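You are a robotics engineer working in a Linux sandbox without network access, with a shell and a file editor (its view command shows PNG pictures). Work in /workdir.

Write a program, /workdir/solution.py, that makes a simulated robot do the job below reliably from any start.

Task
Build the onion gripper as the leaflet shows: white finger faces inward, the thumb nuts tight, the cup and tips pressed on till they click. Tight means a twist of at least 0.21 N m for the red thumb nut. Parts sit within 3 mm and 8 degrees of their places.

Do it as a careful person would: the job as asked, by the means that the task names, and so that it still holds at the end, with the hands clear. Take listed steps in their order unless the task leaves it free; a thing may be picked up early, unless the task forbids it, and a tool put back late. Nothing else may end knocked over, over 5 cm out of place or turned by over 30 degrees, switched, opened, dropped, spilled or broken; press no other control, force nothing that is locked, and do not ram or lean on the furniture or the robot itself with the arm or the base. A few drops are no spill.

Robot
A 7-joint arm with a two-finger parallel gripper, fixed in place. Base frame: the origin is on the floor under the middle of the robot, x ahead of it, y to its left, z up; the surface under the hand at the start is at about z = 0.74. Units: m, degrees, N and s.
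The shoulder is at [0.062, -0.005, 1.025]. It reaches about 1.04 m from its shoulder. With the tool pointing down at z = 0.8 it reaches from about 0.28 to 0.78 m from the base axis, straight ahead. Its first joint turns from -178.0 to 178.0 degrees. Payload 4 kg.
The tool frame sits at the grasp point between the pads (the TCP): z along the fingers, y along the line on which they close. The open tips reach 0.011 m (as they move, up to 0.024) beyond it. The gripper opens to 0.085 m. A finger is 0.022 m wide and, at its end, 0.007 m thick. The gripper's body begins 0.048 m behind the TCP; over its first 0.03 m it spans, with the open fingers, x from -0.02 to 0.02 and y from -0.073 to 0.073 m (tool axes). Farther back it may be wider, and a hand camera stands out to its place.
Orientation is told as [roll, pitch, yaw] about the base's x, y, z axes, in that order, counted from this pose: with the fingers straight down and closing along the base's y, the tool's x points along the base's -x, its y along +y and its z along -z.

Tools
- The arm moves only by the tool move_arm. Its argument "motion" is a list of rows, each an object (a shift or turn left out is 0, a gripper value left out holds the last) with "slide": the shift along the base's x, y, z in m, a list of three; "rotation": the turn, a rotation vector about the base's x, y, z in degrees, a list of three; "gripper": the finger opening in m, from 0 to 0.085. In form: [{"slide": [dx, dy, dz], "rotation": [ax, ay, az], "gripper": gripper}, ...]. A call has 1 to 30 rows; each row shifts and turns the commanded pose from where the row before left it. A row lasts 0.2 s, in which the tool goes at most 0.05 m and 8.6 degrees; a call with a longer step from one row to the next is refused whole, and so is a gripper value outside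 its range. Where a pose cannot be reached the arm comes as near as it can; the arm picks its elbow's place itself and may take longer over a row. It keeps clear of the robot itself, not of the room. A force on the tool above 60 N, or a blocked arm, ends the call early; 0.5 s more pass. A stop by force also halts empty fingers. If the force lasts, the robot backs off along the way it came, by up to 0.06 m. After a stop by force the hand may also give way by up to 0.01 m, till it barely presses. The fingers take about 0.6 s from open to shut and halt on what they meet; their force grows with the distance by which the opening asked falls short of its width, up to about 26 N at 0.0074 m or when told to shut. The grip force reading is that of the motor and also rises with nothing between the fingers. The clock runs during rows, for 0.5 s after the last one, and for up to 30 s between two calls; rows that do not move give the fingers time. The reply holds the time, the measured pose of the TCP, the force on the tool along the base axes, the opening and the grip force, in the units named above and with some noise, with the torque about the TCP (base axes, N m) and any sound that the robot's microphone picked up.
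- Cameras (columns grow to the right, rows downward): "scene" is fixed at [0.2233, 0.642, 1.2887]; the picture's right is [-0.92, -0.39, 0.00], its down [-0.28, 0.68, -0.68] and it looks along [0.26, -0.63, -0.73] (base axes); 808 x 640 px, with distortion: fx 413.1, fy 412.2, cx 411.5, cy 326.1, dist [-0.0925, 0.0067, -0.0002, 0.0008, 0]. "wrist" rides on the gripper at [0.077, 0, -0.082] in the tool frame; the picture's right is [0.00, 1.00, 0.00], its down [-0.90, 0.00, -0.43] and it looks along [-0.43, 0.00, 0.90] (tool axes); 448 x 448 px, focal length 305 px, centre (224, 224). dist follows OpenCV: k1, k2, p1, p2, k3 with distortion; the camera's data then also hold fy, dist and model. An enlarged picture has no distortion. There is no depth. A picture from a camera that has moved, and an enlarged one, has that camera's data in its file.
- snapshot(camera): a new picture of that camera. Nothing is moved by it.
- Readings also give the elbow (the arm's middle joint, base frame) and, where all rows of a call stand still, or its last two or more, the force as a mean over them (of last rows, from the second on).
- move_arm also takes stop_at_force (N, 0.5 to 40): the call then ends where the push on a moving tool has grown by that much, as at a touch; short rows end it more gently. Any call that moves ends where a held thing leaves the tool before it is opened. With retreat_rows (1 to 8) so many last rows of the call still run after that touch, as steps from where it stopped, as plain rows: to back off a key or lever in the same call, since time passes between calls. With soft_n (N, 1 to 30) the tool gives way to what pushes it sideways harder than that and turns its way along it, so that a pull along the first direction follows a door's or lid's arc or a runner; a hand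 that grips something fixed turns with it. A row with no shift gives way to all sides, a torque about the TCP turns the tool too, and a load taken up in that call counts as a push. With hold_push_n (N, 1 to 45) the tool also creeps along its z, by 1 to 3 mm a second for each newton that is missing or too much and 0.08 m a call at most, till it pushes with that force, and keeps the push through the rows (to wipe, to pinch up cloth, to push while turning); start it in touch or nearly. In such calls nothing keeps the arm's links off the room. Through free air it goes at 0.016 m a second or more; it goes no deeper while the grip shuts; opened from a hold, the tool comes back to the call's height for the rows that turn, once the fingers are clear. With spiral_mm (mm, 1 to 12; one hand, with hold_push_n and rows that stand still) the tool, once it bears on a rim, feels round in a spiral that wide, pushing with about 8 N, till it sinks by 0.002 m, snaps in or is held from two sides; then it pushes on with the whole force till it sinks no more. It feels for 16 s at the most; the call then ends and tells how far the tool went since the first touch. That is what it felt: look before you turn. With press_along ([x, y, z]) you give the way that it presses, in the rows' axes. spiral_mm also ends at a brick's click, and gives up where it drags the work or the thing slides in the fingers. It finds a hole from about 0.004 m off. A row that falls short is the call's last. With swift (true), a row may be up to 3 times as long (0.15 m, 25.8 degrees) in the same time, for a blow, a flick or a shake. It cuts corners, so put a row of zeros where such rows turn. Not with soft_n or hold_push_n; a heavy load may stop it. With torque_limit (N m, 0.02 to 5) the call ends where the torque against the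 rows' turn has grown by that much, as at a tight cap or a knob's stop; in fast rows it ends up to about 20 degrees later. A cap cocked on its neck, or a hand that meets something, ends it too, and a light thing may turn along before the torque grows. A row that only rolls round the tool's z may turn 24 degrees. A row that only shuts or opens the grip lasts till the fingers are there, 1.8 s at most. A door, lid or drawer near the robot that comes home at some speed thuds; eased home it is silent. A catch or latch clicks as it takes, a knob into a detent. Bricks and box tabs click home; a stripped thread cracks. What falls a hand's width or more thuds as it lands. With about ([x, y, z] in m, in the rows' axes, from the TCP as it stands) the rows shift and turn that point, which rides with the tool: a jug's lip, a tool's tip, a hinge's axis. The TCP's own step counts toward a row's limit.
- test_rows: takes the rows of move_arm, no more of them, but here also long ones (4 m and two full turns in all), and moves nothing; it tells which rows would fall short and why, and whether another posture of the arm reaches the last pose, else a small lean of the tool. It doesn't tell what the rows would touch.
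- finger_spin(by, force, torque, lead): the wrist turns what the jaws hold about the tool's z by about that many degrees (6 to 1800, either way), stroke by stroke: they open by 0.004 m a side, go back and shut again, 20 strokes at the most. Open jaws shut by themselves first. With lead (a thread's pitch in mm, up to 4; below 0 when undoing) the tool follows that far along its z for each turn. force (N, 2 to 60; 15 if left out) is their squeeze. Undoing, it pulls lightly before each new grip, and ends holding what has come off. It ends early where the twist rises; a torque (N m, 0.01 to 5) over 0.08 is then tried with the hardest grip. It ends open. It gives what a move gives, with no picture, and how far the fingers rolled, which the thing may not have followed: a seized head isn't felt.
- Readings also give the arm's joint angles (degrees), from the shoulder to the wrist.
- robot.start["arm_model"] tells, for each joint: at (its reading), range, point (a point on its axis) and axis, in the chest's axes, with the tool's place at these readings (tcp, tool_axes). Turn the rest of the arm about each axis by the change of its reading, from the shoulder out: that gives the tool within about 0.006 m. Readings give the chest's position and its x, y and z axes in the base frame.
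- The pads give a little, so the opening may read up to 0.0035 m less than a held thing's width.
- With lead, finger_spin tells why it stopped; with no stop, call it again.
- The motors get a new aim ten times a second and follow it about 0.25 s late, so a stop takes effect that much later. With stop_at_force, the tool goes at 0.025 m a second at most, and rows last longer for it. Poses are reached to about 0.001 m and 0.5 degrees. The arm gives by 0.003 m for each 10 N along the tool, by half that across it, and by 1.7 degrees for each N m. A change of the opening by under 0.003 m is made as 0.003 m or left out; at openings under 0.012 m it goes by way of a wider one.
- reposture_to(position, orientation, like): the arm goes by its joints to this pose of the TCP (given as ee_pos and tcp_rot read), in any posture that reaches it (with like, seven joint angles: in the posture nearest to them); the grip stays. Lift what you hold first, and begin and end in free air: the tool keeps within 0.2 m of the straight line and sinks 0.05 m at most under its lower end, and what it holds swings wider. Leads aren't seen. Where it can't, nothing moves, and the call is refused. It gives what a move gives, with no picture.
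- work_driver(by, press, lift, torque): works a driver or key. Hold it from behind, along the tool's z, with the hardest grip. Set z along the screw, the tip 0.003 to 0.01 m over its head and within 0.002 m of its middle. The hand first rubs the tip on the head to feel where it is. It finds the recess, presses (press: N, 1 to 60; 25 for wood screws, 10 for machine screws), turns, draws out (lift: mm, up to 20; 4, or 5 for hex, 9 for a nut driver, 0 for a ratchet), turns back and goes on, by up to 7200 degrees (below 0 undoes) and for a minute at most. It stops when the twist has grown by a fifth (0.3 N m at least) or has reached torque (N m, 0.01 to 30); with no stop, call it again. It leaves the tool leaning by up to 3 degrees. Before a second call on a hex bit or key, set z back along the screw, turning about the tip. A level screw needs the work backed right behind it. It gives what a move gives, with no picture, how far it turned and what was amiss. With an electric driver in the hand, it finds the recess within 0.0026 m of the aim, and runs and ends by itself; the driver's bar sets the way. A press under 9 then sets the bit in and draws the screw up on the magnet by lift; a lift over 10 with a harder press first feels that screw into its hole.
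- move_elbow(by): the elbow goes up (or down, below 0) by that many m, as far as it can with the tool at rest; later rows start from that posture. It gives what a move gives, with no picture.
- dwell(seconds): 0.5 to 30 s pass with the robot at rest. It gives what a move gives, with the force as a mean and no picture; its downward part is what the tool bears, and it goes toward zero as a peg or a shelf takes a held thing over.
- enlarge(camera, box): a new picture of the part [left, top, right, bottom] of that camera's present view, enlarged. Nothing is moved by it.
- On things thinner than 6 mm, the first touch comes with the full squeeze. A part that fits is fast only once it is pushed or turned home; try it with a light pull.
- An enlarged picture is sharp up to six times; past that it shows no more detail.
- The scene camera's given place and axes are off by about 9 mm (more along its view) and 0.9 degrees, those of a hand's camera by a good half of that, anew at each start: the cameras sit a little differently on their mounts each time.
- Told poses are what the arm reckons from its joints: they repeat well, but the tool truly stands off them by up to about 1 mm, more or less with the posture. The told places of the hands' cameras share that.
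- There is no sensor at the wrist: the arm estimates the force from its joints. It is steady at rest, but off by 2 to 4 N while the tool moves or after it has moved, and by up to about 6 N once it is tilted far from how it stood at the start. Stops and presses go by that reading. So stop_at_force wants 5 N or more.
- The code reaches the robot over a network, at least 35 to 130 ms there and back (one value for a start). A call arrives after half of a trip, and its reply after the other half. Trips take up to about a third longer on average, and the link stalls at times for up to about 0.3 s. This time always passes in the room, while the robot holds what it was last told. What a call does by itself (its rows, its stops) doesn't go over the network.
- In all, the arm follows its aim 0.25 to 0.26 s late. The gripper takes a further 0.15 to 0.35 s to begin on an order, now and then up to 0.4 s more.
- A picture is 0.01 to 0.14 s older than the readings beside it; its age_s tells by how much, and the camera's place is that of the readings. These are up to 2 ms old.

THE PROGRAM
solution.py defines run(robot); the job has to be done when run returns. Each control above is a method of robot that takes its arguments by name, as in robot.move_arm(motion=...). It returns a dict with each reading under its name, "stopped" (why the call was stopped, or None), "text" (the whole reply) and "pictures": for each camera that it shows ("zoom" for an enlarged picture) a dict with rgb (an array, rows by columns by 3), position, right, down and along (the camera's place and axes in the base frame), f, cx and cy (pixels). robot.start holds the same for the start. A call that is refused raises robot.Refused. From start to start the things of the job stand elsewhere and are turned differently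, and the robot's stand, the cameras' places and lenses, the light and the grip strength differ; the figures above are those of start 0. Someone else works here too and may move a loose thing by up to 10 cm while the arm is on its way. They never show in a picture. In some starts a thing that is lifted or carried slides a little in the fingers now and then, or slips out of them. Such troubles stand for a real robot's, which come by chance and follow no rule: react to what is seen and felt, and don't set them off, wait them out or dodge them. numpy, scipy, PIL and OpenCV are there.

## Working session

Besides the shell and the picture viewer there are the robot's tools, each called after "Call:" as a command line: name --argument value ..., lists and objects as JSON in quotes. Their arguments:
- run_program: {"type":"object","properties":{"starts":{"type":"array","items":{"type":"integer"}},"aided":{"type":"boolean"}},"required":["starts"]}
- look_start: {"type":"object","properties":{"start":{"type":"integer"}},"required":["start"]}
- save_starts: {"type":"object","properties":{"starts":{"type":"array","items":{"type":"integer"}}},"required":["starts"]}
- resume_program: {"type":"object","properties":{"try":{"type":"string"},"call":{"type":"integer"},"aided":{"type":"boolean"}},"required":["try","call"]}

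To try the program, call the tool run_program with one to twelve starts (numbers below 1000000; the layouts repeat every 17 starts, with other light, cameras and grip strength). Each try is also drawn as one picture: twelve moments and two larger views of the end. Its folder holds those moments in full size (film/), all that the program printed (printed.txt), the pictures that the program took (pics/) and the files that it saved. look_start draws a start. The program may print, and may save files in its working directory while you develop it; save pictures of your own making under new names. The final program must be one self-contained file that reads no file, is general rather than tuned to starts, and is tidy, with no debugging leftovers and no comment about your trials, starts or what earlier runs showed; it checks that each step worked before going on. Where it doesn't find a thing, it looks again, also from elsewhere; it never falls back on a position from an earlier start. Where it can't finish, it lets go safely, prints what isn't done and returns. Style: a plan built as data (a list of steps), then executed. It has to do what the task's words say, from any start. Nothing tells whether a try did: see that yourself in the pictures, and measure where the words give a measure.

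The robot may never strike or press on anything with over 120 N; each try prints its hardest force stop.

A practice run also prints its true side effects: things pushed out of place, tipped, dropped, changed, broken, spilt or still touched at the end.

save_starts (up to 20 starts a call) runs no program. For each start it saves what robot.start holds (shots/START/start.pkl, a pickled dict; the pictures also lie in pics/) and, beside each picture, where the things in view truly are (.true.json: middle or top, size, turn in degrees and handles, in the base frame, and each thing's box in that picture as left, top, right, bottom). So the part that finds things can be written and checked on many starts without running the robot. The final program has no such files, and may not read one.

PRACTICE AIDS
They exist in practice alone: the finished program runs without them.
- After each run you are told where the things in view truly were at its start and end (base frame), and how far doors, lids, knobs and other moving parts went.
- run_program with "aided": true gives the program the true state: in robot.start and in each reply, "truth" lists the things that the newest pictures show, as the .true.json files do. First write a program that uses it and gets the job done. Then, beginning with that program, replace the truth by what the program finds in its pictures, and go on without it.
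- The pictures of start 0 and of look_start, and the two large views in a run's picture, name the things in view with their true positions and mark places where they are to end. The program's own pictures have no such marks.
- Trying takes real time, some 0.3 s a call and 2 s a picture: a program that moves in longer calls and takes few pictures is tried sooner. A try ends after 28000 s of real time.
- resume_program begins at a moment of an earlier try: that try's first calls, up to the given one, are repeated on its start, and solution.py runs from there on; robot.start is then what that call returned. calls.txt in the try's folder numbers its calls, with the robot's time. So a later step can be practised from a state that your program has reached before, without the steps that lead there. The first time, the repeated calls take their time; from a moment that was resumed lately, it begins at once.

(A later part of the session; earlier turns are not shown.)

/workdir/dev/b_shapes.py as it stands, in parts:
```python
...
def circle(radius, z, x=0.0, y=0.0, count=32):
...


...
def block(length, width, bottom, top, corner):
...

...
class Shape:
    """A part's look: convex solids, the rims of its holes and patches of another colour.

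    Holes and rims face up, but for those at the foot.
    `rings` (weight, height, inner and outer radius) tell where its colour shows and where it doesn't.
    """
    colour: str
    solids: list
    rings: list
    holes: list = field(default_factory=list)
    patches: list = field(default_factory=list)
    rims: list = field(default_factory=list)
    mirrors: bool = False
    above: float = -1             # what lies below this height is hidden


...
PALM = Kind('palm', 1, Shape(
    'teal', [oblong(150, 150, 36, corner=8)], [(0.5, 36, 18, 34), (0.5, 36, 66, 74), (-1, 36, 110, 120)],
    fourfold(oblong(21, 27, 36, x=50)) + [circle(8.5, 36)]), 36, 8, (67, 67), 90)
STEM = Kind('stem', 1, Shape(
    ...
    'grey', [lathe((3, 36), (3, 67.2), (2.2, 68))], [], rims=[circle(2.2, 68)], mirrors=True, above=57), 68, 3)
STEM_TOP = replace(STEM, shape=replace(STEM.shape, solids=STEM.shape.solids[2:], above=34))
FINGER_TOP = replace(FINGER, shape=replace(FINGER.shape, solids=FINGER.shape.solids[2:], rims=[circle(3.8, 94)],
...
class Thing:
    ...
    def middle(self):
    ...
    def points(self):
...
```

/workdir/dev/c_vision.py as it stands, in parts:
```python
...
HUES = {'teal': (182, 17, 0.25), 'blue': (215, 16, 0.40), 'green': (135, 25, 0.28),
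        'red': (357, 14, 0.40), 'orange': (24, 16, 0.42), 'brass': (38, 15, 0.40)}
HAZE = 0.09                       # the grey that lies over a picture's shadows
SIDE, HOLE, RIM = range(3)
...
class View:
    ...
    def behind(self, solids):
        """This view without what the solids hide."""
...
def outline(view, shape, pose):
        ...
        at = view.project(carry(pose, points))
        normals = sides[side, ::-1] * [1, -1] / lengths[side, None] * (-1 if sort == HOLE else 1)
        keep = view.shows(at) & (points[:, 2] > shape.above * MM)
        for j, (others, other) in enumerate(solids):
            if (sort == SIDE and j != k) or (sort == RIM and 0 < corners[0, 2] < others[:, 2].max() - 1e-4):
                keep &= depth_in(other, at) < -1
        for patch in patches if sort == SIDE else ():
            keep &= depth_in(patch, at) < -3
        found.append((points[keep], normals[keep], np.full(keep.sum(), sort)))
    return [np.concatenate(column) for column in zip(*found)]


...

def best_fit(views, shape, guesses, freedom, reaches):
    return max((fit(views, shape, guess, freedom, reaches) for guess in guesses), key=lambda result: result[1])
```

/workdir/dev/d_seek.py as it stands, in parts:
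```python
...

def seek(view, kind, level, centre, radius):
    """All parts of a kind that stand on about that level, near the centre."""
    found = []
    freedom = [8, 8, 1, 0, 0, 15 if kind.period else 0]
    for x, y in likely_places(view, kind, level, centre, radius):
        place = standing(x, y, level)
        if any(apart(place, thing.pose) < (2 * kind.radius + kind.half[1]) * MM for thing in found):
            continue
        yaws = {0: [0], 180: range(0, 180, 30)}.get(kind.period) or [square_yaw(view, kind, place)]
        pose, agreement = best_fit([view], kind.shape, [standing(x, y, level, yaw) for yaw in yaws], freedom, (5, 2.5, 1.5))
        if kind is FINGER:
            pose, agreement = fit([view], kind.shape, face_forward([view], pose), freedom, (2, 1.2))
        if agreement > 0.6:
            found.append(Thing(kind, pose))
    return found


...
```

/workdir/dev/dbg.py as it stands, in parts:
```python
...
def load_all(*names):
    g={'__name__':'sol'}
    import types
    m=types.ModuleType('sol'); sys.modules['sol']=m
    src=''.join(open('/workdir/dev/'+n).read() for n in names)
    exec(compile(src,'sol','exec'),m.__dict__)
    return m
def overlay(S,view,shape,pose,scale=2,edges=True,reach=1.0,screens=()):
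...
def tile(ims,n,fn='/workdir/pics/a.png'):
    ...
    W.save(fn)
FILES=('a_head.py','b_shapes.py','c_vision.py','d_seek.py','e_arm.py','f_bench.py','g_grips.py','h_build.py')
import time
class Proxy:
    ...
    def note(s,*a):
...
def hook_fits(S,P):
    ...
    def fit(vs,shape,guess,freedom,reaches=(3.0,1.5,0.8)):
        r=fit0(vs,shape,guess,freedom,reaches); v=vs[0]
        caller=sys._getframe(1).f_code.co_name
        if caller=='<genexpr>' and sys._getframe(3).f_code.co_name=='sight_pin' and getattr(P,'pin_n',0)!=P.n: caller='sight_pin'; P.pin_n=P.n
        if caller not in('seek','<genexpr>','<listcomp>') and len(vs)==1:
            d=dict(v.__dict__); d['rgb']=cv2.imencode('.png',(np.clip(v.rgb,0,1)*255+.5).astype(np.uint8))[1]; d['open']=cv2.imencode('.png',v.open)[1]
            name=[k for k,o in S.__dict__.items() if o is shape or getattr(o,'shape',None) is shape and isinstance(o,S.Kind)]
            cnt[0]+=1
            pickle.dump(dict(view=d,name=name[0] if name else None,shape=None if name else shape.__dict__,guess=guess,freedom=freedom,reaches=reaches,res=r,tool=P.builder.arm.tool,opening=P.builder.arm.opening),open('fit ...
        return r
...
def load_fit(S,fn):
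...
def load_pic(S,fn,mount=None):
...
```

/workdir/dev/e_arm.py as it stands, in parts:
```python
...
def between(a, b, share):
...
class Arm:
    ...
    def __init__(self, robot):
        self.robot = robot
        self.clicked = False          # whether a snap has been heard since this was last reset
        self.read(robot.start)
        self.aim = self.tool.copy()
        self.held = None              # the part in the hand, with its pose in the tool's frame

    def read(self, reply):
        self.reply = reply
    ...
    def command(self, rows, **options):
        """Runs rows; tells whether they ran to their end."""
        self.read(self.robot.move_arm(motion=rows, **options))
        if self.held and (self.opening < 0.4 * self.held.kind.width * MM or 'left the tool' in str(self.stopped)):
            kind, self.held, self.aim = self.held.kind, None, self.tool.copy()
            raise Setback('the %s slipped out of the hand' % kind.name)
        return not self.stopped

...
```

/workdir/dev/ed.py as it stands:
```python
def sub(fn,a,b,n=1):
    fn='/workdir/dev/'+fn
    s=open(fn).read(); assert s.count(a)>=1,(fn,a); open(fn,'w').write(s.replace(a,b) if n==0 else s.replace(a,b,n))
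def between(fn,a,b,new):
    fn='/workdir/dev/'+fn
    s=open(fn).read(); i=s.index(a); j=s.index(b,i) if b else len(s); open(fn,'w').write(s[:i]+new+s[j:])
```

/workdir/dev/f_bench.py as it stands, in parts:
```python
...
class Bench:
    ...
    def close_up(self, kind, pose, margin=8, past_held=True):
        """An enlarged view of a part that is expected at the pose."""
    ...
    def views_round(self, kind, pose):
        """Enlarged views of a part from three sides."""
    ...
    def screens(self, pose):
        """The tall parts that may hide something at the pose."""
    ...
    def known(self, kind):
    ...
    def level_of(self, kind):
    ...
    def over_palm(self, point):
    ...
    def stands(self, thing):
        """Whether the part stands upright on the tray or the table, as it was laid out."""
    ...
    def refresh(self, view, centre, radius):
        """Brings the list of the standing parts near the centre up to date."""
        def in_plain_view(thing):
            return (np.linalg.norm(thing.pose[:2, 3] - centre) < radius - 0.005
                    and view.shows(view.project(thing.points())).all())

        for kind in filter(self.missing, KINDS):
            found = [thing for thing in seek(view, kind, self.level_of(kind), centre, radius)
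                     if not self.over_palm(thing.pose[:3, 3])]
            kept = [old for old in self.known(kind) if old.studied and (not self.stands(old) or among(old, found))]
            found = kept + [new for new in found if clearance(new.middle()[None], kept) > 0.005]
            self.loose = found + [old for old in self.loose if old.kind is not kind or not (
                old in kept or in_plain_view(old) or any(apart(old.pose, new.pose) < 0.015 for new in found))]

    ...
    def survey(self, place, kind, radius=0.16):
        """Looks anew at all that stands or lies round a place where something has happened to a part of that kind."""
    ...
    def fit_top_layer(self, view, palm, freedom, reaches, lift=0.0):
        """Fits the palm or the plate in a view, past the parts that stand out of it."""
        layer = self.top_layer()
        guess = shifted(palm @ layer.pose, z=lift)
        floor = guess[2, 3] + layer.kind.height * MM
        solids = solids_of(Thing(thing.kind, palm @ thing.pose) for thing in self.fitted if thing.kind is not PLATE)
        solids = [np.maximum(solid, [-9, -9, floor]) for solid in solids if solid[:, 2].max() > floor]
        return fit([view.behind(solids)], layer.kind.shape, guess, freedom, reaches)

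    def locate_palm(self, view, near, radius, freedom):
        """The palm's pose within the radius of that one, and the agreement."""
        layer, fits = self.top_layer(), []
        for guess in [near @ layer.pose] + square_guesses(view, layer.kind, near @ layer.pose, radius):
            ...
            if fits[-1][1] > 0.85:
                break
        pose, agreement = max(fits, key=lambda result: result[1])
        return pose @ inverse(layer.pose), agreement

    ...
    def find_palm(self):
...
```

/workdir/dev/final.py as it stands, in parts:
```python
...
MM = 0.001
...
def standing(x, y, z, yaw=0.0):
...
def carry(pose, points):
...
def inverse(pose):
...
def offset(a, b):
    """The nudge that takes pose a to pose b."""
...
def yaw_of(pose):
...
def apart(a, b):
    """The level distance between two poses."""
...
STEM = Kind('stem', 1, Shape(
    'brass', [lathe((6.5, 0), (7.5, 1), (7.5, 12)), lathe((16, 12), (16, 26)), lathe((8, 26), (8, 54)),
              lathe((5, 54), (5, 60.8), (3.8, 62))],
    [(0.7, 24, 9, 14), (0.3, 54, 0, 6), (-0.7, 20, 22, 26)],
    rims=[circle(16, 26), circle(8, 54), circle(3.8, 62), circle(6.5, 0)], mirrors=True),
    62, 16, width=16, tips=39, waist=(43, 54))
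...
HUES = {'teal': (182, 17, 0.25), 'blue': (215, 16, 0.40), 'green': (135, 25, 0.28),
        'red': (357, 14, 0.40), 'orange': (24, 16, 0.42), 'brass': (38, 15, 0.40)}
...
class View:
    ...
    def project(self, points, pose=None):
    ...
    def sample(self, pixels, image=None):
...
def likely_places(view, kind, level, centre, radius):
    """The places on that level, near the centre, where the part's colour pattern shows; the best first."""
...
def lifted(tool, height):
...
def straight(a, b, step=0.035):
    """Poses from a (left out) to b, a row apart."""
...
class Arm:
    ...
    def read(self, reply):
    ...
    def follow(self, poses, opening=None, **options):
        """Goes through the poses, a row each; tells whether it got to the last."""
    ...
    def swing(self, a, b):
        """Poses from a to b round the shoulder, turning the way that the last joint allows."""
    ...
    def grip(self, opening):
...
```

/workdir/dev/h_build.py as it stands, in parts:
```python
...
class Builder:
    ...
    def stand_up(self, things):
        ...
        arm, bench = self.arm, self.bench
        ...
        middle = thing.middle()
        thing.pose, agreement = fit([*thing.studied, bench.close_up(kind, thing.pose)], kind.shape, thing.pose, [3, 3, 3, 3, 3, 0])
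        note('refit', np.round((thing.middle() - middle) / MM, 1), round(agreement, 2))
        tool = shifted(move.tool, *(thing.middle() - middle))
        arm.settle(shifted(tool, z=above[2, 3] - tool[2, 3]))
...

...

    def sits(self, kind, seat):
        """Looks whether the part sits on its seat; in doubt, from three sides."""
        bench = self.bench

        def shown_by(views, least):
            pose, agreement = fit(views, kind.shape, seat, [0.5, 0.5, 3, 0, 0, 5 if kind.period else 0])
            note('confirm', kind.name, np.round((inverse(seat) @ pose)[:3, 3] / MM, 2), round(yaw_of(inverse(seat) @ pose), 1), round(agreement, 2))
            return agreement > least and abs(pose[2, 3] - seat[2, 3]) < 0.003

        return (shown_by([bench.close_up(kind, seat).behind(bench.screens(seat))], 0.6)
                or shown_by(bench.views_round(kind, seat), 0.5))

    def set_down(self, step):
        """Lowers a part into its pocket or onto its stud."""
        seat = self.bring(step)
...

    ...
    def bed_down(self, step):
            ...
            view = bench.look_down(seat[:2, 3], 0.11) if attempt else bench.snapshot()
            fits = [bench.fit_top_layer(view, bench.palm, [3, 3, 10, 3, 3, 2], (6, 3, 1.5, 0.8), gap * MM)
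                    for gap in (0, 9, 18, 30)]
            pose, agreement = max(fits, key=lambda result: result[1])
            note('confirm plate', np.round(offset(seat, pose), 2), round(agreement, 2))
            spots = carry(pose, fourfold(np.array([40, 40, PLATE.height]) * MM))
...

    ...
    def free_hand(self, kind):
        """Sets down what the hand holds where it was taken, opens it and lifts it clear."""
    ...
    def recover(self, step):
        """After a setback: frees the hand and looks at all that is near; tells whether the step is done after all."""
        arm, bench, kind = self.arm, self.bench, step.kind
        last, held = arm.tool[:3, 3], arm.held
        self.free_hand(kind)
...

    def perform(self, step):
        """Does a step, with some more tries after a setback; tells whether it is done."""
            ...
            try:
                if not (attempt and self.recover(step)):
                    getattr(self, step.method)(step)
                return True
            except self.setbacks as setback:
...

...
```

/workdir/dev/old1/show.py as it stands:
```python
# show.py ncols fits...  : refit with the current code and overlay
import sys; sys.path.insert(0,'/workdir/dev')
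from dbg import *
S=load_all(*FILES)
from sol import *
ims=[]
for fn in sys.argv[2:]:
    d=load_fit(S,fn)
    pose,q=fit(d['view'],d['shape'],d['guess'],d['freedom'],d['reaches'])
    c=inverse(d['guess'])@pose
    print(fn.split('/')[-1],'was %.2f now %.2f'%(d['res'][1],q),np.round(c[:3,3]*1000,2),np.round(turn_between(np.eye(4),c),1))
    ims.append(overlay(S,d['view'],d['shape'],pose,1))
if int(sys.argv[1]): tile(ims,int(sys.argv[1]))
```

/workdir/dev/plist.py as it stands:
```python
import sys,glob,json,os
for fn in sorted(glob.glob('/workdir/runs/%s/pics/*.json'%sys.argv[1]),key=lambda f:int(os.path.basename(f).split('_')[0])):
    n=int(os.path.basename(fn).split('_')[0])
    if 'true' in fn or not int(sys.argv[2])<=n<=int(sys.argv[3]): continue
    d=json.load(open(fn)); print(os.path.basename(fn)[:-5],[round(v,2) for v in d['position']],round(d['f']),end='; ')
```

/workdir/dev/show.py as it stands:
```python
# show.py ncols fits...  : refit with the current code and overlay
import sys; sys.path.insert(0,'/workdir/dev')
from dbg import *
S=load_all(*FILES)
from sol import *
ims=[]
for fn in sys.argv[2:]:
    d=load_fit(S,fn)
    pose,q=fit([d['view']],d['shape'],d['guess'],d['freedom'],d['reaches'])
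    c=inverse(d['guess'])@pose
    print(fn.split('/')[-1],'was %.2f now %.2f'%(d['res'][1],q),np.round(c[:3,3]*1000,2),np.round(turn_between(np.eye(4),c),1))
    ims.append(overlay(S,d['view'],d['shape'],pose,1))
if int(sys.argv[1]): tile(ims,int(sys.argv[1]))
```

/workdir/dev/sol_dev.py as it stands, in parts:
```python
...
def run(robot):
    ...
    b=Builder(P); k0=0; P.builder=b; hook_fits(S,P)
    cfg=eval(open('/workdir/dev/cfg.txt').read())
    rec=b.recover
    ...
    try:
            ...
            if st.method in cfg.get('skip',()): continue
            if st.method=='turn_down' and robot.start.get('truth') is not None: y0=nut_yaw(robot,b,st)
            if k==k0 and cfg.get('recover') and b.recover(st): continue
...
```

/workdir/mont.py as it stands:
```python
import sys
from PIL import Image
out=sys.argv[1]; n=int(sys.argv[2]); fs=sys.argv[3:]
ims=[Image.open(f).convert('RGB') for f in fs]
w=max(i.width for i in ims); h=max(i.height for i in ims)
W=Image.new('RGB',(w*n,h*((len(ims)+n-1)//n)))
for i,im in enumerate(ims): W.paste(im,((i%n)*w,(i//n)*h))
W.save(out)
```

```bash
cd /workdir; python3 dev/show.py 3 runs/033_start27/fits/0{270,274,280}_*; for d in runs/02[5-7]_* runs/033*; do awk '/ held /{h=1;next} / palm \[/{if(h==1&&s==1){print $0}; s=1} /gripped/{s=0} {h=0}' $d/notes.txt; done | sed 's/.*palm \[//; s/\]//' | awk '{d=sqrt($1*$1+$2*$2); b=($5<0.8)?"lo":($5<0.9?"mid":"hi"); n[b]++; s[b]+=d; if(d>m[b])m[b]=d; if(d>1.2)c[b]++} END{for(b in n)print b,n[b],s[b]/n[b],m[b],c[b]}'
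```

```text
0270_078_fit_top_layer_PALM.pkl was 0.99 now 0.99 [-0.53 -0.78 -0.22] [ 0.   0.  -0.1]
0274_080_fit_top_layer_PALM.pkl was 0.77 now 0.77 [ 0.61 -2.21 -0.07] [0.  0.  0.1]
0280_081_shown_by_FINGER.pkl was 0.48 now 0.48 [-0.35 -0.18 -0.19] [0.  0.  0.8]
hi 80 0.385771 1.97162 2
mid 6 0.401217 0.642884 
lo 41 0.512414 2.2865 3
```

View /workdir/pics/a.png

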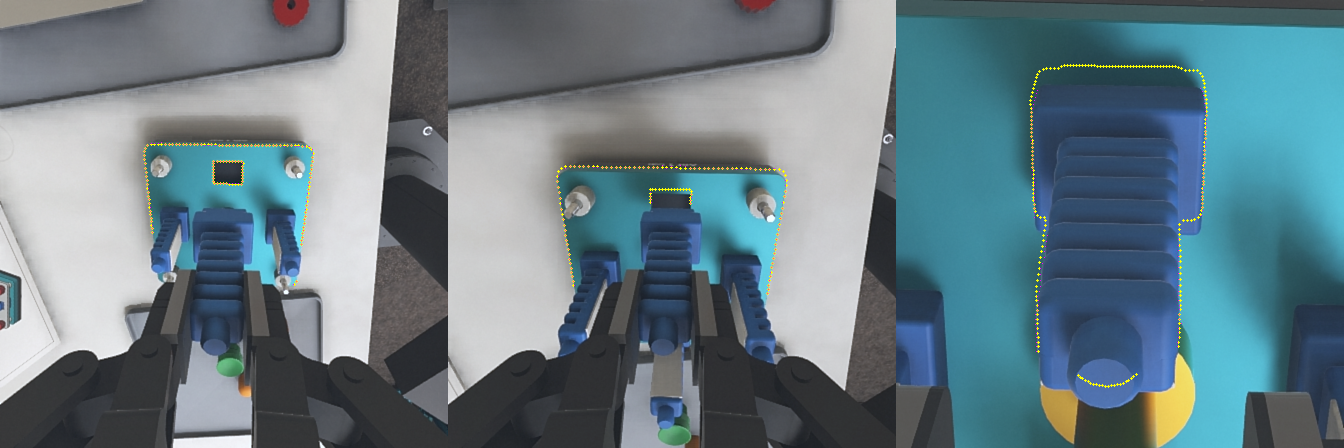

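```bash
cd /workdir; cat > dev/t19.py <<'E'
import sys,glob; sys.path.insert(0,'/workdir/dev')
from dbg import *
S=load_all(*FILES)
from sol import *
rows=[]
for fn in sorted(glob.glob('/workdir/runs/02[57]_*/fits/*fit_top_layer_PALM.pkl')+glob.glob('/workdir/runs/033_*/fits/*fit_top_layer_PALM.pkl')):
    d=load_fit(S,fn)
    if list(d['freedom'])!=[5,5,1,0,0,3]: continue
    pose,q=fit([d['view']],d['shape'],d['guess'],d['freedom'],d['reaches'])
    rows.append((fn.split('/')[3],fn.split('/')[-1][:4],d['res'][1],q,d['res'][0][:2,3]*1000,pose[:2,3]*1000))
import collections
by=collections.defaultdict(list)
for r in rows: by[r[0]].append(r)
E0=[];E1=[]
for k,L in by.items():
    a=np.array([r[4] for r in L]); b=np.array([r[5] for r in L])
    e0=np.linalg.norm(a-np.median(a,0),axis=1); e1=np.linalg.norm(b-np.median(b,0),axis=1); E0+=list(e0);E1+=list(e1)
    for r,x,y in zip(L,e0,e1):
        if max(x,y)>1.2 or r[3]<0.8: print(k,r[1],'q %.2f -> %.2f  err %.2f -> %.2f'%(r[2],r[3],x,y))
print(len(E0),np.percentile(E0,[50,90,99]),np.percentile(E1,[50,90,99]),np.percentile([r[2] for r in rows],[1,10,50]),np.percentile([r[3] for r in rows],[1,10,50]))
E
python3 - <<'E'
import sys; sys.path.insert(0,'/workdir/dev')
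from ed import *
sub('c_vision.py',"""        found.append((points[keep], normals[keep], np.full(keep.sum(), sort)))
""","""        outward = (corners[following] - corners)[side, 1::-1] * [1, -1]
        wall_shows = np.sum(outward * points[:, :2], 1) * np.sum(outward * (eye - points)[:, :2], 1) > 0
        sorts = np.where(wall_shows & shape.walled & (sort == SIDE), HOLE, sort)
        found.append((points[keep], normals[keep], sorts[keep]))
""")
sub('b_shapes.py',"""    mirrors: bool = False
""","""    mirrors: bool = False
    walled: bool = False          # only its top is given; the wall under it looks darker, as a hole does
""")
sub('b_shapes.py',"+ [circle(8.5, 36)]), 36,","+ [circle(8.5, 36)], walled=True), 36,")
E
python3 dev/t19.py
```

```text
025_start0 0248 q 1.00 -> 0.79  err 0.18 -> 0.27
025_start0 0375 q 0.87 -> 0.91  err 1.02 -> 1.27
025_start15 0036 q 0.99 -> 0.98  err 1.34 -> 1.33
025_start15 0241 q 0.99 -> 0.76  err 0.18 -> 0.30
025_start16 0297 q 1.00 -> 0.65  err 0.11 -> 1.18
025_start2 0198 q 0.99 -> 0.78  err 0.86 -> 2.01
025_start2 0202 q 0.70 -> 0.68  err 0.34 -> 0.35
025_start3 0095 q 0.71 -> 0.79  err 0.09 -> 0.20
027_start17 0292 q 1.00 -> 0.78  err 0.47 -> 0.64
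027_start18 0042 q 0.99 -> 0.99  err 2.00 -> 1.99
027_start21 0228 q 1.00 -> 0.76  err 0.22 -> 0.39
027_start21 0232 q 1.00 -> 0.71  err 0.11 -> 0.21
027_start23 0212 q 0.86 -> 0.78  err 0.43 -> 0.42
027_start23 0216 q 0.88 -> 0.78  err 0.07 -> 0.07
027_start23 0244 q 1.00 -> 0.75  err 0.35 -> 0.35
027_start23 0295 q 0.76 -> 0.75  err 0.70 -> 1.33
027_start24 0116 q 0.84 -> 0.78  err 0.13 -> 0.14
027_start24 0224 q 0.99 -> 0.79  err 0.11 -> 0.06
027_start24 0228 q 0.72 -> 0.72  err 2.29 -> 2.28
033_start27 0133 q 0.99 -> 0.99  err 1.39 -> 1.41
033_start27 0246 q 0.90 -> 0.76  err 0.43 -> 0.51
033_start27 0274 q 0.77 -> 0.87  err 3.18 -> 0.53
286 [0.26791585 0.59058842 1.47931993] [0.31360644 0.67088401 1.49354169] [0.69168971 0.75022104 0.9863611 ] [0.71906037 0.85349593 0.97354312]
```

```bash
cd /workdir; cat > dev/t20.py <<'E'
import sys,glob; sys.path.insert(0,'/workdir/dev')
from dbg import *
S=load_all(*FILES)
from sol import *
ims=[]
for a in sys.argv[1:]:
    r,n=a.split(':'); fn=glob.glob('/workdir/runs/%s/fits/%s*top_layer*'%(r,n))[0]
    d=load_fit(S,fn); pose,q=fit([d['view']],d['shape'],d['guess'],d['freedom'],d['reaches'])
    im=overlay(S,d['view'],d['shape'],pose,2); c=(d['view'].project(carry(pose,[0,0,0.036]))*2).astype(int)
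    pts=d['view'].project(carry(pose,d['shape'].solids[0]))*2; x0=int(np.clip(pts[:,0].min()-20,0,896-560)); y0=int(np.clip(pts[:,1].min()-40,0,896-330))
    ims.append(im[y0:y0+330,x0:x0+560]); print(a,np.round(offset(d['guess'],pose),1),q)
tile(ims,2)
E
python3 dev/t20.py 025_start2:0198 027_start24:0228 025_start16:0297 027_start23:0295
```

```text
025_start2:0198 [ 1.2  1.9 -0.3  0.   0.   0.1] 0.7771428571428571
027_start24:0228 [ 0.3  2.2 -0.1  0.   0.   0.1] 0.7215189873417721
025_start16:0297 [-0.7  1.   0.2  0.   0.  -0.1] 0.6461538461538462
027_start23:0295 [ 1.   0.7  0.4  0.   0.  -0.1] 0.7536231884057971
```

View /workdir/pics/a.png

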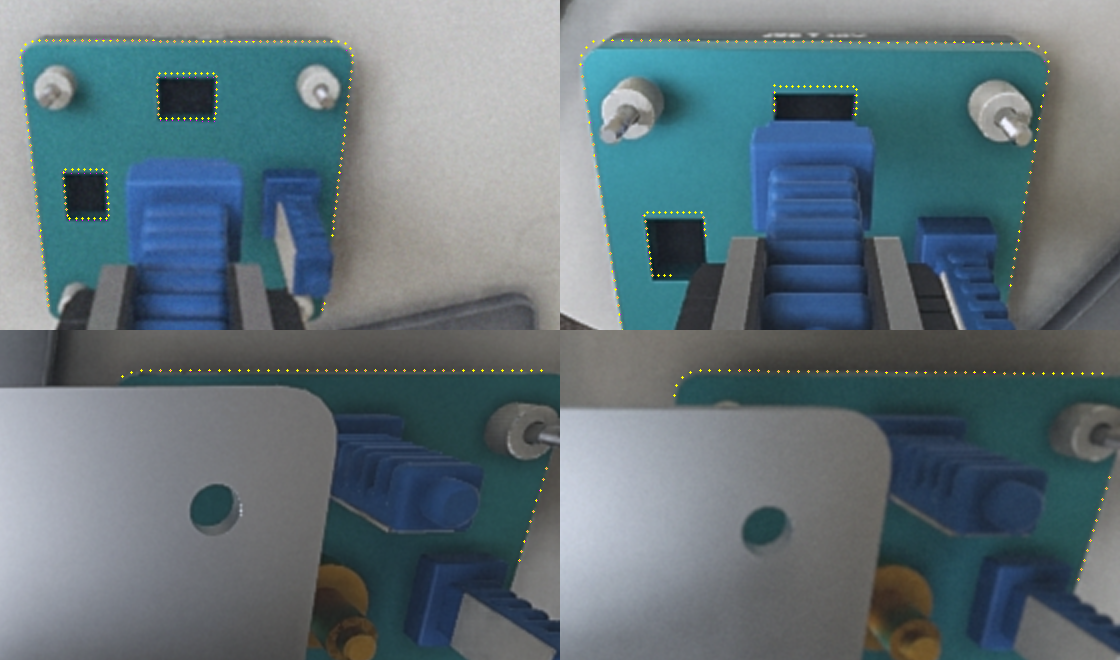

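```bash
cd /workdir; cp dev/old4/c_vision.py dev/c_vision.py; python3 - <<'E'
import sys; sys.path.insert(0,'/workdir/dev')
from ed import *
sub('b_shapes.py',"""    walled: bool = False          # only its top is given; the wall under it looks darker, as a hole does
""","")
sub('b_shapes.py',"+ [circle(8.5, 36)], walled=True), 36,","+ [circle(8.5, 36)]), 36,")
s=open('/workdir/dev/t19.py').read()
s=s.replace("    pose,q=fit(","    d['shape']=replace(d['shape'],solids=[block(150,150,float(sys.argv[1]),36,8)])\n    pose,q=fit(")
open('/workdir/dev/t19.py','w').write(s)
E
for z in 22 24 27; do echo z $z; python3 dev/t19.py $z; done
```

```text
z 22
025_start15 0036 q 0.99 -> 0.99  err 1.34 -> 1.37
025_start15 0157 q 0.99 -> 0.77  err 0.99 -> 0.69
025_start15 0265 q 0.62 -> 0.78  err 0.24 -> 0.74
025_start3 0069 q 0.75 -> 0.79  err 0.40 -> 0.96
027_start18 0042 q 0.99 -> 0.99  err 2.00 -> 1.99
027_start18 0152 q 0.74 -> 0.96  err 0.55 -> 1.24
027_start23 0268 q 0.99 -> 0.78  err 0.18 -> 2.64
027_start24 0084 q 0.95 -> 0.79  err 0.17 -> 0.71
027_start24 0228 q 0.72 -> 0.93  err 2.29 -> 0.61
033_start27 0133 q 0.99 -> 0.87  err 1.39 -> 1.15
033_start27 0158 q 0.99 -> 0.68  err 0.10 -> 0.55
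033_start27 0162 q 0.98 -> 0.78  err 0.85 -> 0.86
033_start27 0274 q 0.77 -> 0.89  err 3.18 -> 0.58
286 [0.26791585 0.59058842 1.47931993] [0.32691927 0.74581583 1.25890638] [0.69168971 0.75022104 0.9863611 ] [0.77965758 0.85480896 0.97572995]
z 24
025_start0 0350 q 0.99 -> 0.79  err 0.09 -> 2.50
025_start15 0036 q 0.99 -> 0.99  err 1.34 -> 1.32
025_start15 0157 q 0.99 -> 0.77  err 0.99 -> 0.83
027_start18 0042 q 0.99 -> 0.99  err 2.00 -> 2.00
027_start19 0171 q 0.97 -> 0.79  err 0.47 -> 0.46
027_start23 0268 q 0.99 -> 0.79  err 0.18 -> 2.24
027_start24 0084 q 0.95 -> 0.77  err 0.17 -> 0.21
027_start24 0228 q 0.72 -> 0.94  err 2.29 -> 0.37
033_start27 0133 q 0.99 -> 0.87  err 1.39 -> 1.12
033_start27 0158 q 0.99 -> 0.69  err 0.10 -> 0.90
033_start27 0162 q 0.98 -> 0.75  err 0.85 -> 0.64
033_start27 0270 q 0.99 -> 0.78  err 0.95 -> 1.33
033_start27 0274 q 0.77 -> 0.93  err 3.18 -> 0.56
286 [0.26791585 0.59058842 1.47931993] [0.27535251 0.62494176 1.43280747] [0.69168971 0.75022104 0.9863611 ] [0.77361632 0.86402852 0.98092205]
z 27
025_start0 0350 q 0.99 -> 0.80  err 0.09 -> 2.02
025_start15 0036 q 0.99 -> 0.99  err 1.34 -> 1.32
025_start15 0067 q 0.73 -> 0.74  err 0.61 -> 0.55
025_start15 0157 q 0.99 -> 0.76  err 0.99 -> 0.99
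025_start16 0100 q 0.73 -> 0.74  err 0.25 -> 0.68
025_start2 0070 q 0.74 -> 0.78  err 0.28 -> 0.15
025_start2 0145 q 0.99 -> 0.78  err 0.57 -> 0.70
027_start18 0042 q 0.99 -> 0.99  err 2.00 -> 2.04
027_start19 0171 q 0.97 -> 0.75  err 0.47 -> 0.51
027_start22 0130 q 0.73 -> 0.74  err 0.12 -> 0.17
027_start23 0076 q 0.75 -> 0.85  err 1.14 -> 1.24
027_start23 0268 q 0.99 -> 0.80  err 0.18 -> 1.65
027_start24 0170 q 1.00 -> 0.78  err 0.28 -> 0.29
027_start24 0228 q 0.72 -> 0.95  err 2.29 -> 0.19
033_start27 0085 q 0.75 -> 0.74  err 0.74 -> 0.46
033_start27 0133 q 0.99 -> 0.87  err 1.39 -> 1.26
033_start27 0158 q 0.99 -> 0.87  err 0.10 -> 1.35
033_start27 0162 q 0.98 -> 0.82  err 0.85 -> 2.79
033_start27 0270 q 0.99 -> 0.80  err 0.95 -> 0.81
033_start27 0274 q 0.77 -> 0.95  err 3.18 -> 0.89
286 [0.26791585 0.59058842 1.47931993] [0.28564423 0.68227083 1.70815699] [0.69168971 0.75022104 0.9863611 ] [0.74267536 0.82880904 0.9802623 ]
```

```bash
cd /workdir; python3 - <<'E'
import sys; sys.path.insert(0,'/workdir/dev')
from ed import *
sub('b_shapes.py',"STEM_TOP = ","PALM_LIT = replace(PALM.shape, solids=[block(150, 150, 24, 36, 8)])     # its look where the light falls on its side\nSTEM_TOP = ")
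sub('f_bench.py',"""        return fit([view.behind(solids)], layer.kind.shape, guess, freedom, reaches)
""","""        looks = [layer.kind.shape] + ([PALM_LIT] if layer.kind is PALM else [])
        return best_of(fit([view.behind(solids)], shape, guess, freedom, reaches) for shape in looks)
""")
sub('c_vision.py',"""def best_fit(views, shape, guesses, freedom, reaches):
    return max((fit(views, shape, guess, freedom, reaches) for guess in guesses), key=lambda result: result[1])""",
"""def best_of(fits):
    return max(fits, key=lambda result: result[1])


def best_fit(views, shape, guesses, freedom, reaches):
    return best_of(fit(views, shape, guess, freedom, reaches) for guess in guesses)""")
sub('f_bench.py',"max(fits, key=lambda result: result[1])","best_of(fits)")
sub('h_build.py',"""            fits = [bench.fit_top_layer(view, bench.palm, [3, 3, 10, 3, 3, 2], (6, 3, 1.5, 0.8), gap * MM)
                    for gap in (0, 9, 18, 30)]
            pose, agreement = max(fits, key=lambda result: result[1])
""","""            pose, agreement = best_of(bench.fit_top_layer(view, bench.palm, [3, 3, 10, 3, 3, 2], (6, 3, 1.5, 0.8), gap)
                                      for gap in (0, 0.009, 0.018, 0.03))
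""")
between('h_build.py',"    def sits(self","    def set_down(",'''    def sits(self, kind, seat):
        """Looks whether the part sits on its seat; in doubt, from three sides."""
        bench = self.bench

        def shown_by(views, aside, least):
            freedom = [aside, aside, 3, 0, 0, 5 if kind.period else 0]
            pose, agreement = fit(views, kind.shape, seat, freedom, (2 + 2 * aside, 3, 1.5, 0.8))
            note('confirm', kind.name, np.round((inverse(seat) @ pose)[:3, 3] / MM, 2), round(yaw_of(inverse(seat) @ pose), 1), round(agreement, 2))
            return agreement > least and abs(pose[2, 3] - seat[2, 3]) < 0.003 and apart(pose, seat) < 0.005

        return (shown_by([bench.close_up(kind, seat).behind(bench.screens(seat))], 0.5, 0.6)
                or shown_by(bench.views_round(kind, seat), 2, 0.5))

''')
sub('e_arm.py',"""        self.held = None              # the part in the hand, with its pose in the tool's frame
""","""        self.held = None              # the part in the hand, with its pose in the tool's frame
        self.held_at = None           # where the hand last was with a part in it
""")
sub('e_arm.py',"""        self.read(self.robot.move_arm(motion=rows, **options))
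""","""        self.read(self.robot.move_arm(motion=rows, **options))
        if self.held:
            self.held_at = self.tool[:3, 3]
""")
between('h_build.py',"        last, held = arm.tool[:3, 3], arm.held","    def perform(",'''        last, held = arm.tool[:3, 3] if arm.held_at is None else arm.held_at, arm.held
        self.free_hand(kind)
        if kind is PALM:
            return False
        if bench.over_palm(last):
            bench.find_palm()
            if not held and step.entry and self.sits(kind, bench.palm @ step.seat):
                bench.fitted.append(Thing(kind, step.seat.copy()))
                return True
        bench.survey(self.source[:2, 3] if held else last[:2], kind)
        return False

''')
sub('h_build.py',"""                if not (attempt and self.recover(step)):
                    getattr""","""                if not (attempt and self.recover(step)):
                    self.arm.held_at = None
                    getattr""")
sub('h_build.py',"""        thing.pose, agreement = fit([*thing.studied, bench.close_up(kind, thing.pose)], kind.shape, thing.pose, [3, 3, 3, 3, 3, 0])
        note('refit', np.round((thing.middle() - middle) / MM, 1), round(agreement, 2))
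""","""        views = [*thing.studied, bench.close_up(kind, thing.pose)]
        thing.pose = fit(views, kind.shape, thing.pose, [3, 3, 3, 3, 3, 0])[0]
        note('refit', np.round((thing.middle() - middle) / MM, 1))
""")
sub('dbg.py',"        if caller=='<genexpr>' and","        if caller=='<genexpr>' and sys._getframe(3).f_code.co_name=='fit_top_layer' and shape is not S.PALM_LIT: caller='fit_top_layer'\n        if caller=='<genexpr>' and")
sub('dbg.py',"sys._getframe(3).f_code.co_name=='sight_pin'","sys._getframe(4).f_code.co_name=='sight_pin'")
E
python3 dev/build.py; cat runs/032_start26/printed.txt; python3 dev/plist.py 032_start26 0 75
```

```text
never read: ['__init__', '_']
unused in bed_down {'step'}
unused in get_ready {'step'}
1817 lines; long: [321, 497, 559, 791, 904, 1180, 1461, 1516]
stem in: the stem is no longer where it was seen
The onion gripper is built.
000_wrist [0.38, 0.02, 1.15] 305; 000_scene [0.4, 0.49, 1.44] 428; 001_scene [0.4, 0.49, 1.44] 428; 004_zoom [0.52, 0.23, 1.14] 367; 006_wrist [0.54, 0.31, 0.99] 305; 008_wrist [0.6, 0.21, 0.99] 305; 011_wrist [0.56, 0.19, 1.08] 305; 013_wrist [0.55, 0.21, 0.97] 305; 016_wrist [0.56, 0.3, 0.99] 305; 018_wrist [0.47, 0.26, 0.99] 305; 025_wrist [0.57, 0.27, 0.98] 305; 026_scene [0.4, 0.49, 1.44] 428; 029_zoom [0.28, 0.47, 1.14] 359; 033_zoom [0.37, 0.42, 1.14] 362; 036_wrist [0.41, 0.48, 1.0] 305; 041_zoom [0.28, 0.46, 1.14] 477; 043_zoom [0.37, 0.41, 1.14] 479; 046_zoom [0.22, 0.54, 1.14] 1797; 049_zoom [0.26, 0.34, 1.14] 1797; 052_zoom [0.46, 0.39, 1.14] 1797; 055_wrist [0.41, 0.48, 1.0] 305; 056_zoom [0.41, 0.48, 1.01] 1797; 059_zoom [0.41, 0.48, 0.92] 1138; 062_zoom [0.41, 0.48, 0.89] 848; 066_zoom [0.41, 0.48, 0.89] 843; 070_wrist [0.6, 0.29, 1.0] 305; 073_zoom [0.6, 0.29, 0.94] 843; 074_wrist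 [0.6, 0.29, 0.94] 305; 
```

```bash
cd /workdir/runs/032_start26/pics; python3 /workdir/mont.py /workdir/pics/a.png 4 033_zoom.png 036_wrist.png 043_zoom.png 055_wrist.png
```

```text
(no output)
```

View /workdir/pics/a.png

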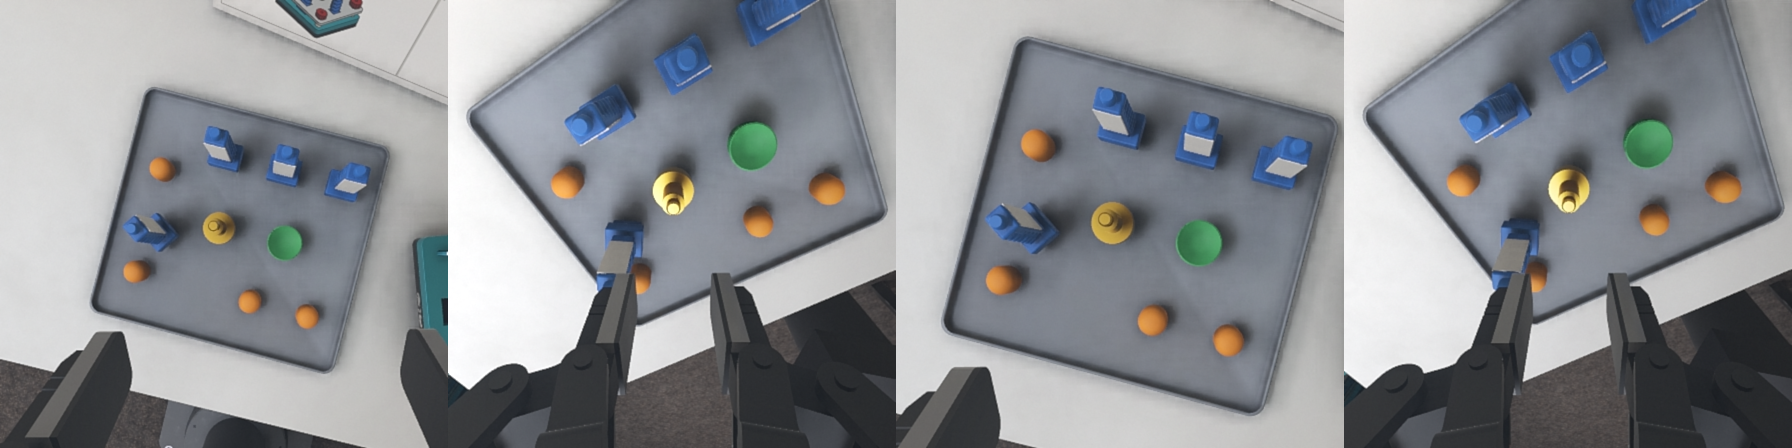

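```bash
cd /workdir; cat > dev/t18.py <<'E'
import sys; sys.path.insert(0,'/workdir/dev')
from dbg import *
S=load_all(*FILES)
from sol import *
for hue in ((38,15,0.4),(44,21,0.3)):
  HUES['brass']=hue
  for n in ('036_wrist','055_wrist','033_zoom'):
    v=load_pic(S,'/workdir/runs/032_start26/pics/%s.png'%n)
    c=np.array([0.338,0.462]); lvl=0.744
    pl=likely_places(v,STEM,lvl,c,0.11); print(n,np.round(pl,3).tolist())
    p,q=fit([v],STEM.shape,standing(*c,lvl),[8,8,1,0,0,0],(5,2.5,1.5)); print('   ',np.round(p[:3,3],4),round(q,2))
    px=v.project(carry(p,circle(12,26,count=8))); print('   ',np.round(cv2.cvtColor(v.sample(px[None]),cv2.COLOR_RGB2HSV)[0],2).tolist() if hue[0]==38 else '')
E
python3 dev/t18.py
```

```text
036_wrist [[0.338, 0.456], [0.324, 0.54], [0.33, 0.384]]
    [0.3352 0.4594 0.7445] 0.7
    [[33.029998779296875, 0.5600000023841858, 0.3499999940395355], [49.41999816894531, 0.5699999928474426, 0.9700000286102295], [59.38999938964844, 0.3100000023841858, 1.0], [60.0, 0.25, 1.0], [45.7599983215332, 0.5299999713897705, 0.7400000095367432], [45.13999938964844, 0.5899999737739563, 0.75], [49.810001373291016, 0.5600000023841858, 0.9700000286102295], [42.59000015258789, 0.6399999856948853, 0.7099999785423279]]
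055_wrist [[0.338, 0.458], [0.324, 0.54], [0.332, 0.386]]
    [0.3354 0.4594 0.7444] 0.82
    [[35.06999969482422, 0.5600000023841858, 0.36000001430511475], [49.41999816894531, 0.5699999928474426, 0.9300000071525574], [51.939998626708984, 0.3400000035762787, 1.0], [54.93000030517578, 0.2800000011920929, 1.0], [48.70000076293945, 0.4099999964237213, 0.8799999952316284], [47.790000915527344, 0.550000011920929, 0.800000011920929], [49.619998931884766, 0.5600000023841858, 0.9300000071525574], [42.52000045776367, 0.6399999856948853, 0.6800000071525574]]
033_zoom [[0.338, 0.456], [0.328, 0.378], [0.322, 0.532], [0.248, 0.46]]
    [0.3385 0.4593 0.744 ] 0.31
    [[38.97999954223633, 0.5799999833106995, 0.47999998927116394], [41.38999938964844, 0.5699999928474426, 0.6800000071525574], [41.93000030517578, 0.47999998927116394, 0.699999988079071], [44.369998931884766, 0.5400000214576721, 0.7900000214576721], [45.22999954223633, 0.6299999952316284, 0.8199999928474426], [44.9900016784668, 0.6399999856948853, 0.7900000214576721], [41.630001068115234, 0.5699999928474426, 0.6899999976158142], [36.06999969482422, 0.5, 0.3700000047683716]]
036_wrist [[0.336, 0.458], [0.324, 0.54], [0.33, 0.384]]
    [0.3352 0.4594 0.7445] 0.7
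    
055_wrist [[0.336, 0.458], [0.324, 0.54], [0.33, 0.384]]
    [0.3354 0.4594 0.7444] 0.82
    
033_zoom [[0.338, 0.456], [0.328, 0.378], [0.322, 0.534], [0.248, 0.46]]
    [0.3385 0.4593 0.744 ] 0.31
    
```

```bash
cd /workdir; python3 - <<'E'
import sys; sys.path.insert(0,'/workdir/dev')
from ed import *
sub('c_vision.py',"'brass': (38, 15, 0.40)","'brass': (43, 19, 0.35)")
sub('d_seek.py','''def seek(view, kind, level, centre, radius):
    """All parts of a kind that stand on about that level, near the centre."""''','''def seek(view, kind, level, centre, radius, hints=()):
    """All parts of a kind that stand on about that level, near the centre; the hints are places worth a try."""''')
sub('d_seek.py',"for x, y in likely_places(view, kind, level, centre, radius):\n        place = standing(x, y, level)\n        if any","for x, y in (*likely_places(view, kind, level, centre, radius), *hints):\n        place = standing(x, y, level)\n        if any")
sub('f_bench.py',"""            found = [thing for thing in seek(view, kind, self.level_of(kind), centre, radius)
""","""            hints = [old.pose[:2, 3] for old in self.known(kind) if self.stands(old) and in_plain_view(old)]
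            found = [thing for thing in seek(view, kind, self.level_of(kind), centre, radius, hints)
""")
E
cat > dev/hook_drop.py <<'E'
# drops one part on purpose, on the way to the palm or over it
_kind,_share,_nth=cfg['drops'][int(round(robot.start['ee_pos'][0]*10000+robot.start['ee_pos'][1]*10000))%len(cfg['drops'])] if 'drops' in cfg else cfg['drop']
def _install(b=b,P=P,S=S,_kind=_kind,_share=_share,_nth=_nth):
    travel=b.arm.travel; seen=[0]
    def t(pose,height,opening=None):
        arm=b.arm
        if arm.held and arm.held.kind.name==_kind and sys._getframe(1).f_code.co_name=='bring':
            seen[0]+=1
            if seen[0]==_nth:
                a=S.lifted(arm.aim,height); ps=S.straight(arm.aim,a,0.025)+arm.swing(a,pose)
                arm.follow(ps[:max(1,int(len(ps)*_share))]); P.note('DROP',_kind,_share,arm.tool[:3,3])
                P.move_arm(motion=[{'gripper':arm.opening+0.01}]); arm.grip(0.0)
        return travel(pose,height,opening)
    b.arm.travel=t
_install()
E
python3 - <<'E'
import pickle
for s in range(17):
    d=pickle.load(open('/workdir/shots/%d/start.pkl'%s,'rb')); print(s,d['ee_pos'],int(round(d['ee_pos'][0]*10000+d['ee_pos'][1]*10000))%12,end='; ')
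E
```

```text
0 [0.5422, -0.0413, 1.0145] 5; 1 [0.4047, 0.1435, 1.0426] 10; 2 [0.2637, 0.377, 1.0303] 11; 3 [0.4546, 0.0688, 1.0294] 2; 4 [0.2622, 0.3867, 1.0688] 9; 5 [0.5437, 0.0063, 1.0107] 4; 6 [0.3189, 0.3315, 1.0481] 0; 7 [0.3197, 0.3307, 1.0728] 0; 8 [0.2571, 0.3809, 1.0014] 8; 9 [0.3778, 0.1861, 1.0177] 11; 10 [0.5196, -0.1606, 0.997] 2; 11 [0.29, 0.3646, 1.061] 6; 12 [0.0857, 0.4517, 1.0334] 10; 13 [0.3617, 0.2533, 0.9972] 6; 14 [0.525, -0.1397, 1.0205] 1; 15 [0.3185, 0.2969, 1.0885] 10; 16 [0.4544, 0.0701, 1.0426] 1; 
```

```bash
cd /workdir; python3 - <<'E'
import pickle
pos=[pickle.load(open('/workdir/shots/%d/start.pkl'%s,'rb'))['ee_pos'] for s in range(17)]
s=open('/workdir/dev/hook_drop.py').read()
i=s.index('_kind,_share,_nth='); j=s.index('\n',i)
s=s[:i]+"_lay=int(np.argmin(np.linalg.norm(np.array(%r)-robot.start['ee_pos'],axis=1)))\n_kind,_share,_nth,cfg['until']=cfg['drops'][_lay]"%pos+s[j:]
open('/workdir/dev/hook_drop.py','w').write(s)
drops={0:('stem',.5,1,2),1:('stem',1.0,1,2),2:('sleeve',.5,2,6),3:('sleeve',1.0,3,6),4:('finger',.5,2,10),5:('finger',1.0,3,10),6:('nut',.5,1,19),7:('nut',1.0,2,19),8:('cup',.6,1,22),9:('cup',1.0,1,22),10:('tip',.5,1,30),11:('tip',1.0,2,30)}
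open('/workdir/dev/cfg.txt','w').write(repr({'hook':'/workdir/dev/hook_drop.py','drops':drops,'skip':('turn_down',)}))
E
python3 dev/build.py >/dev/null; cp dev/sol_dev.py solution.py
```

```text
(no output)
```

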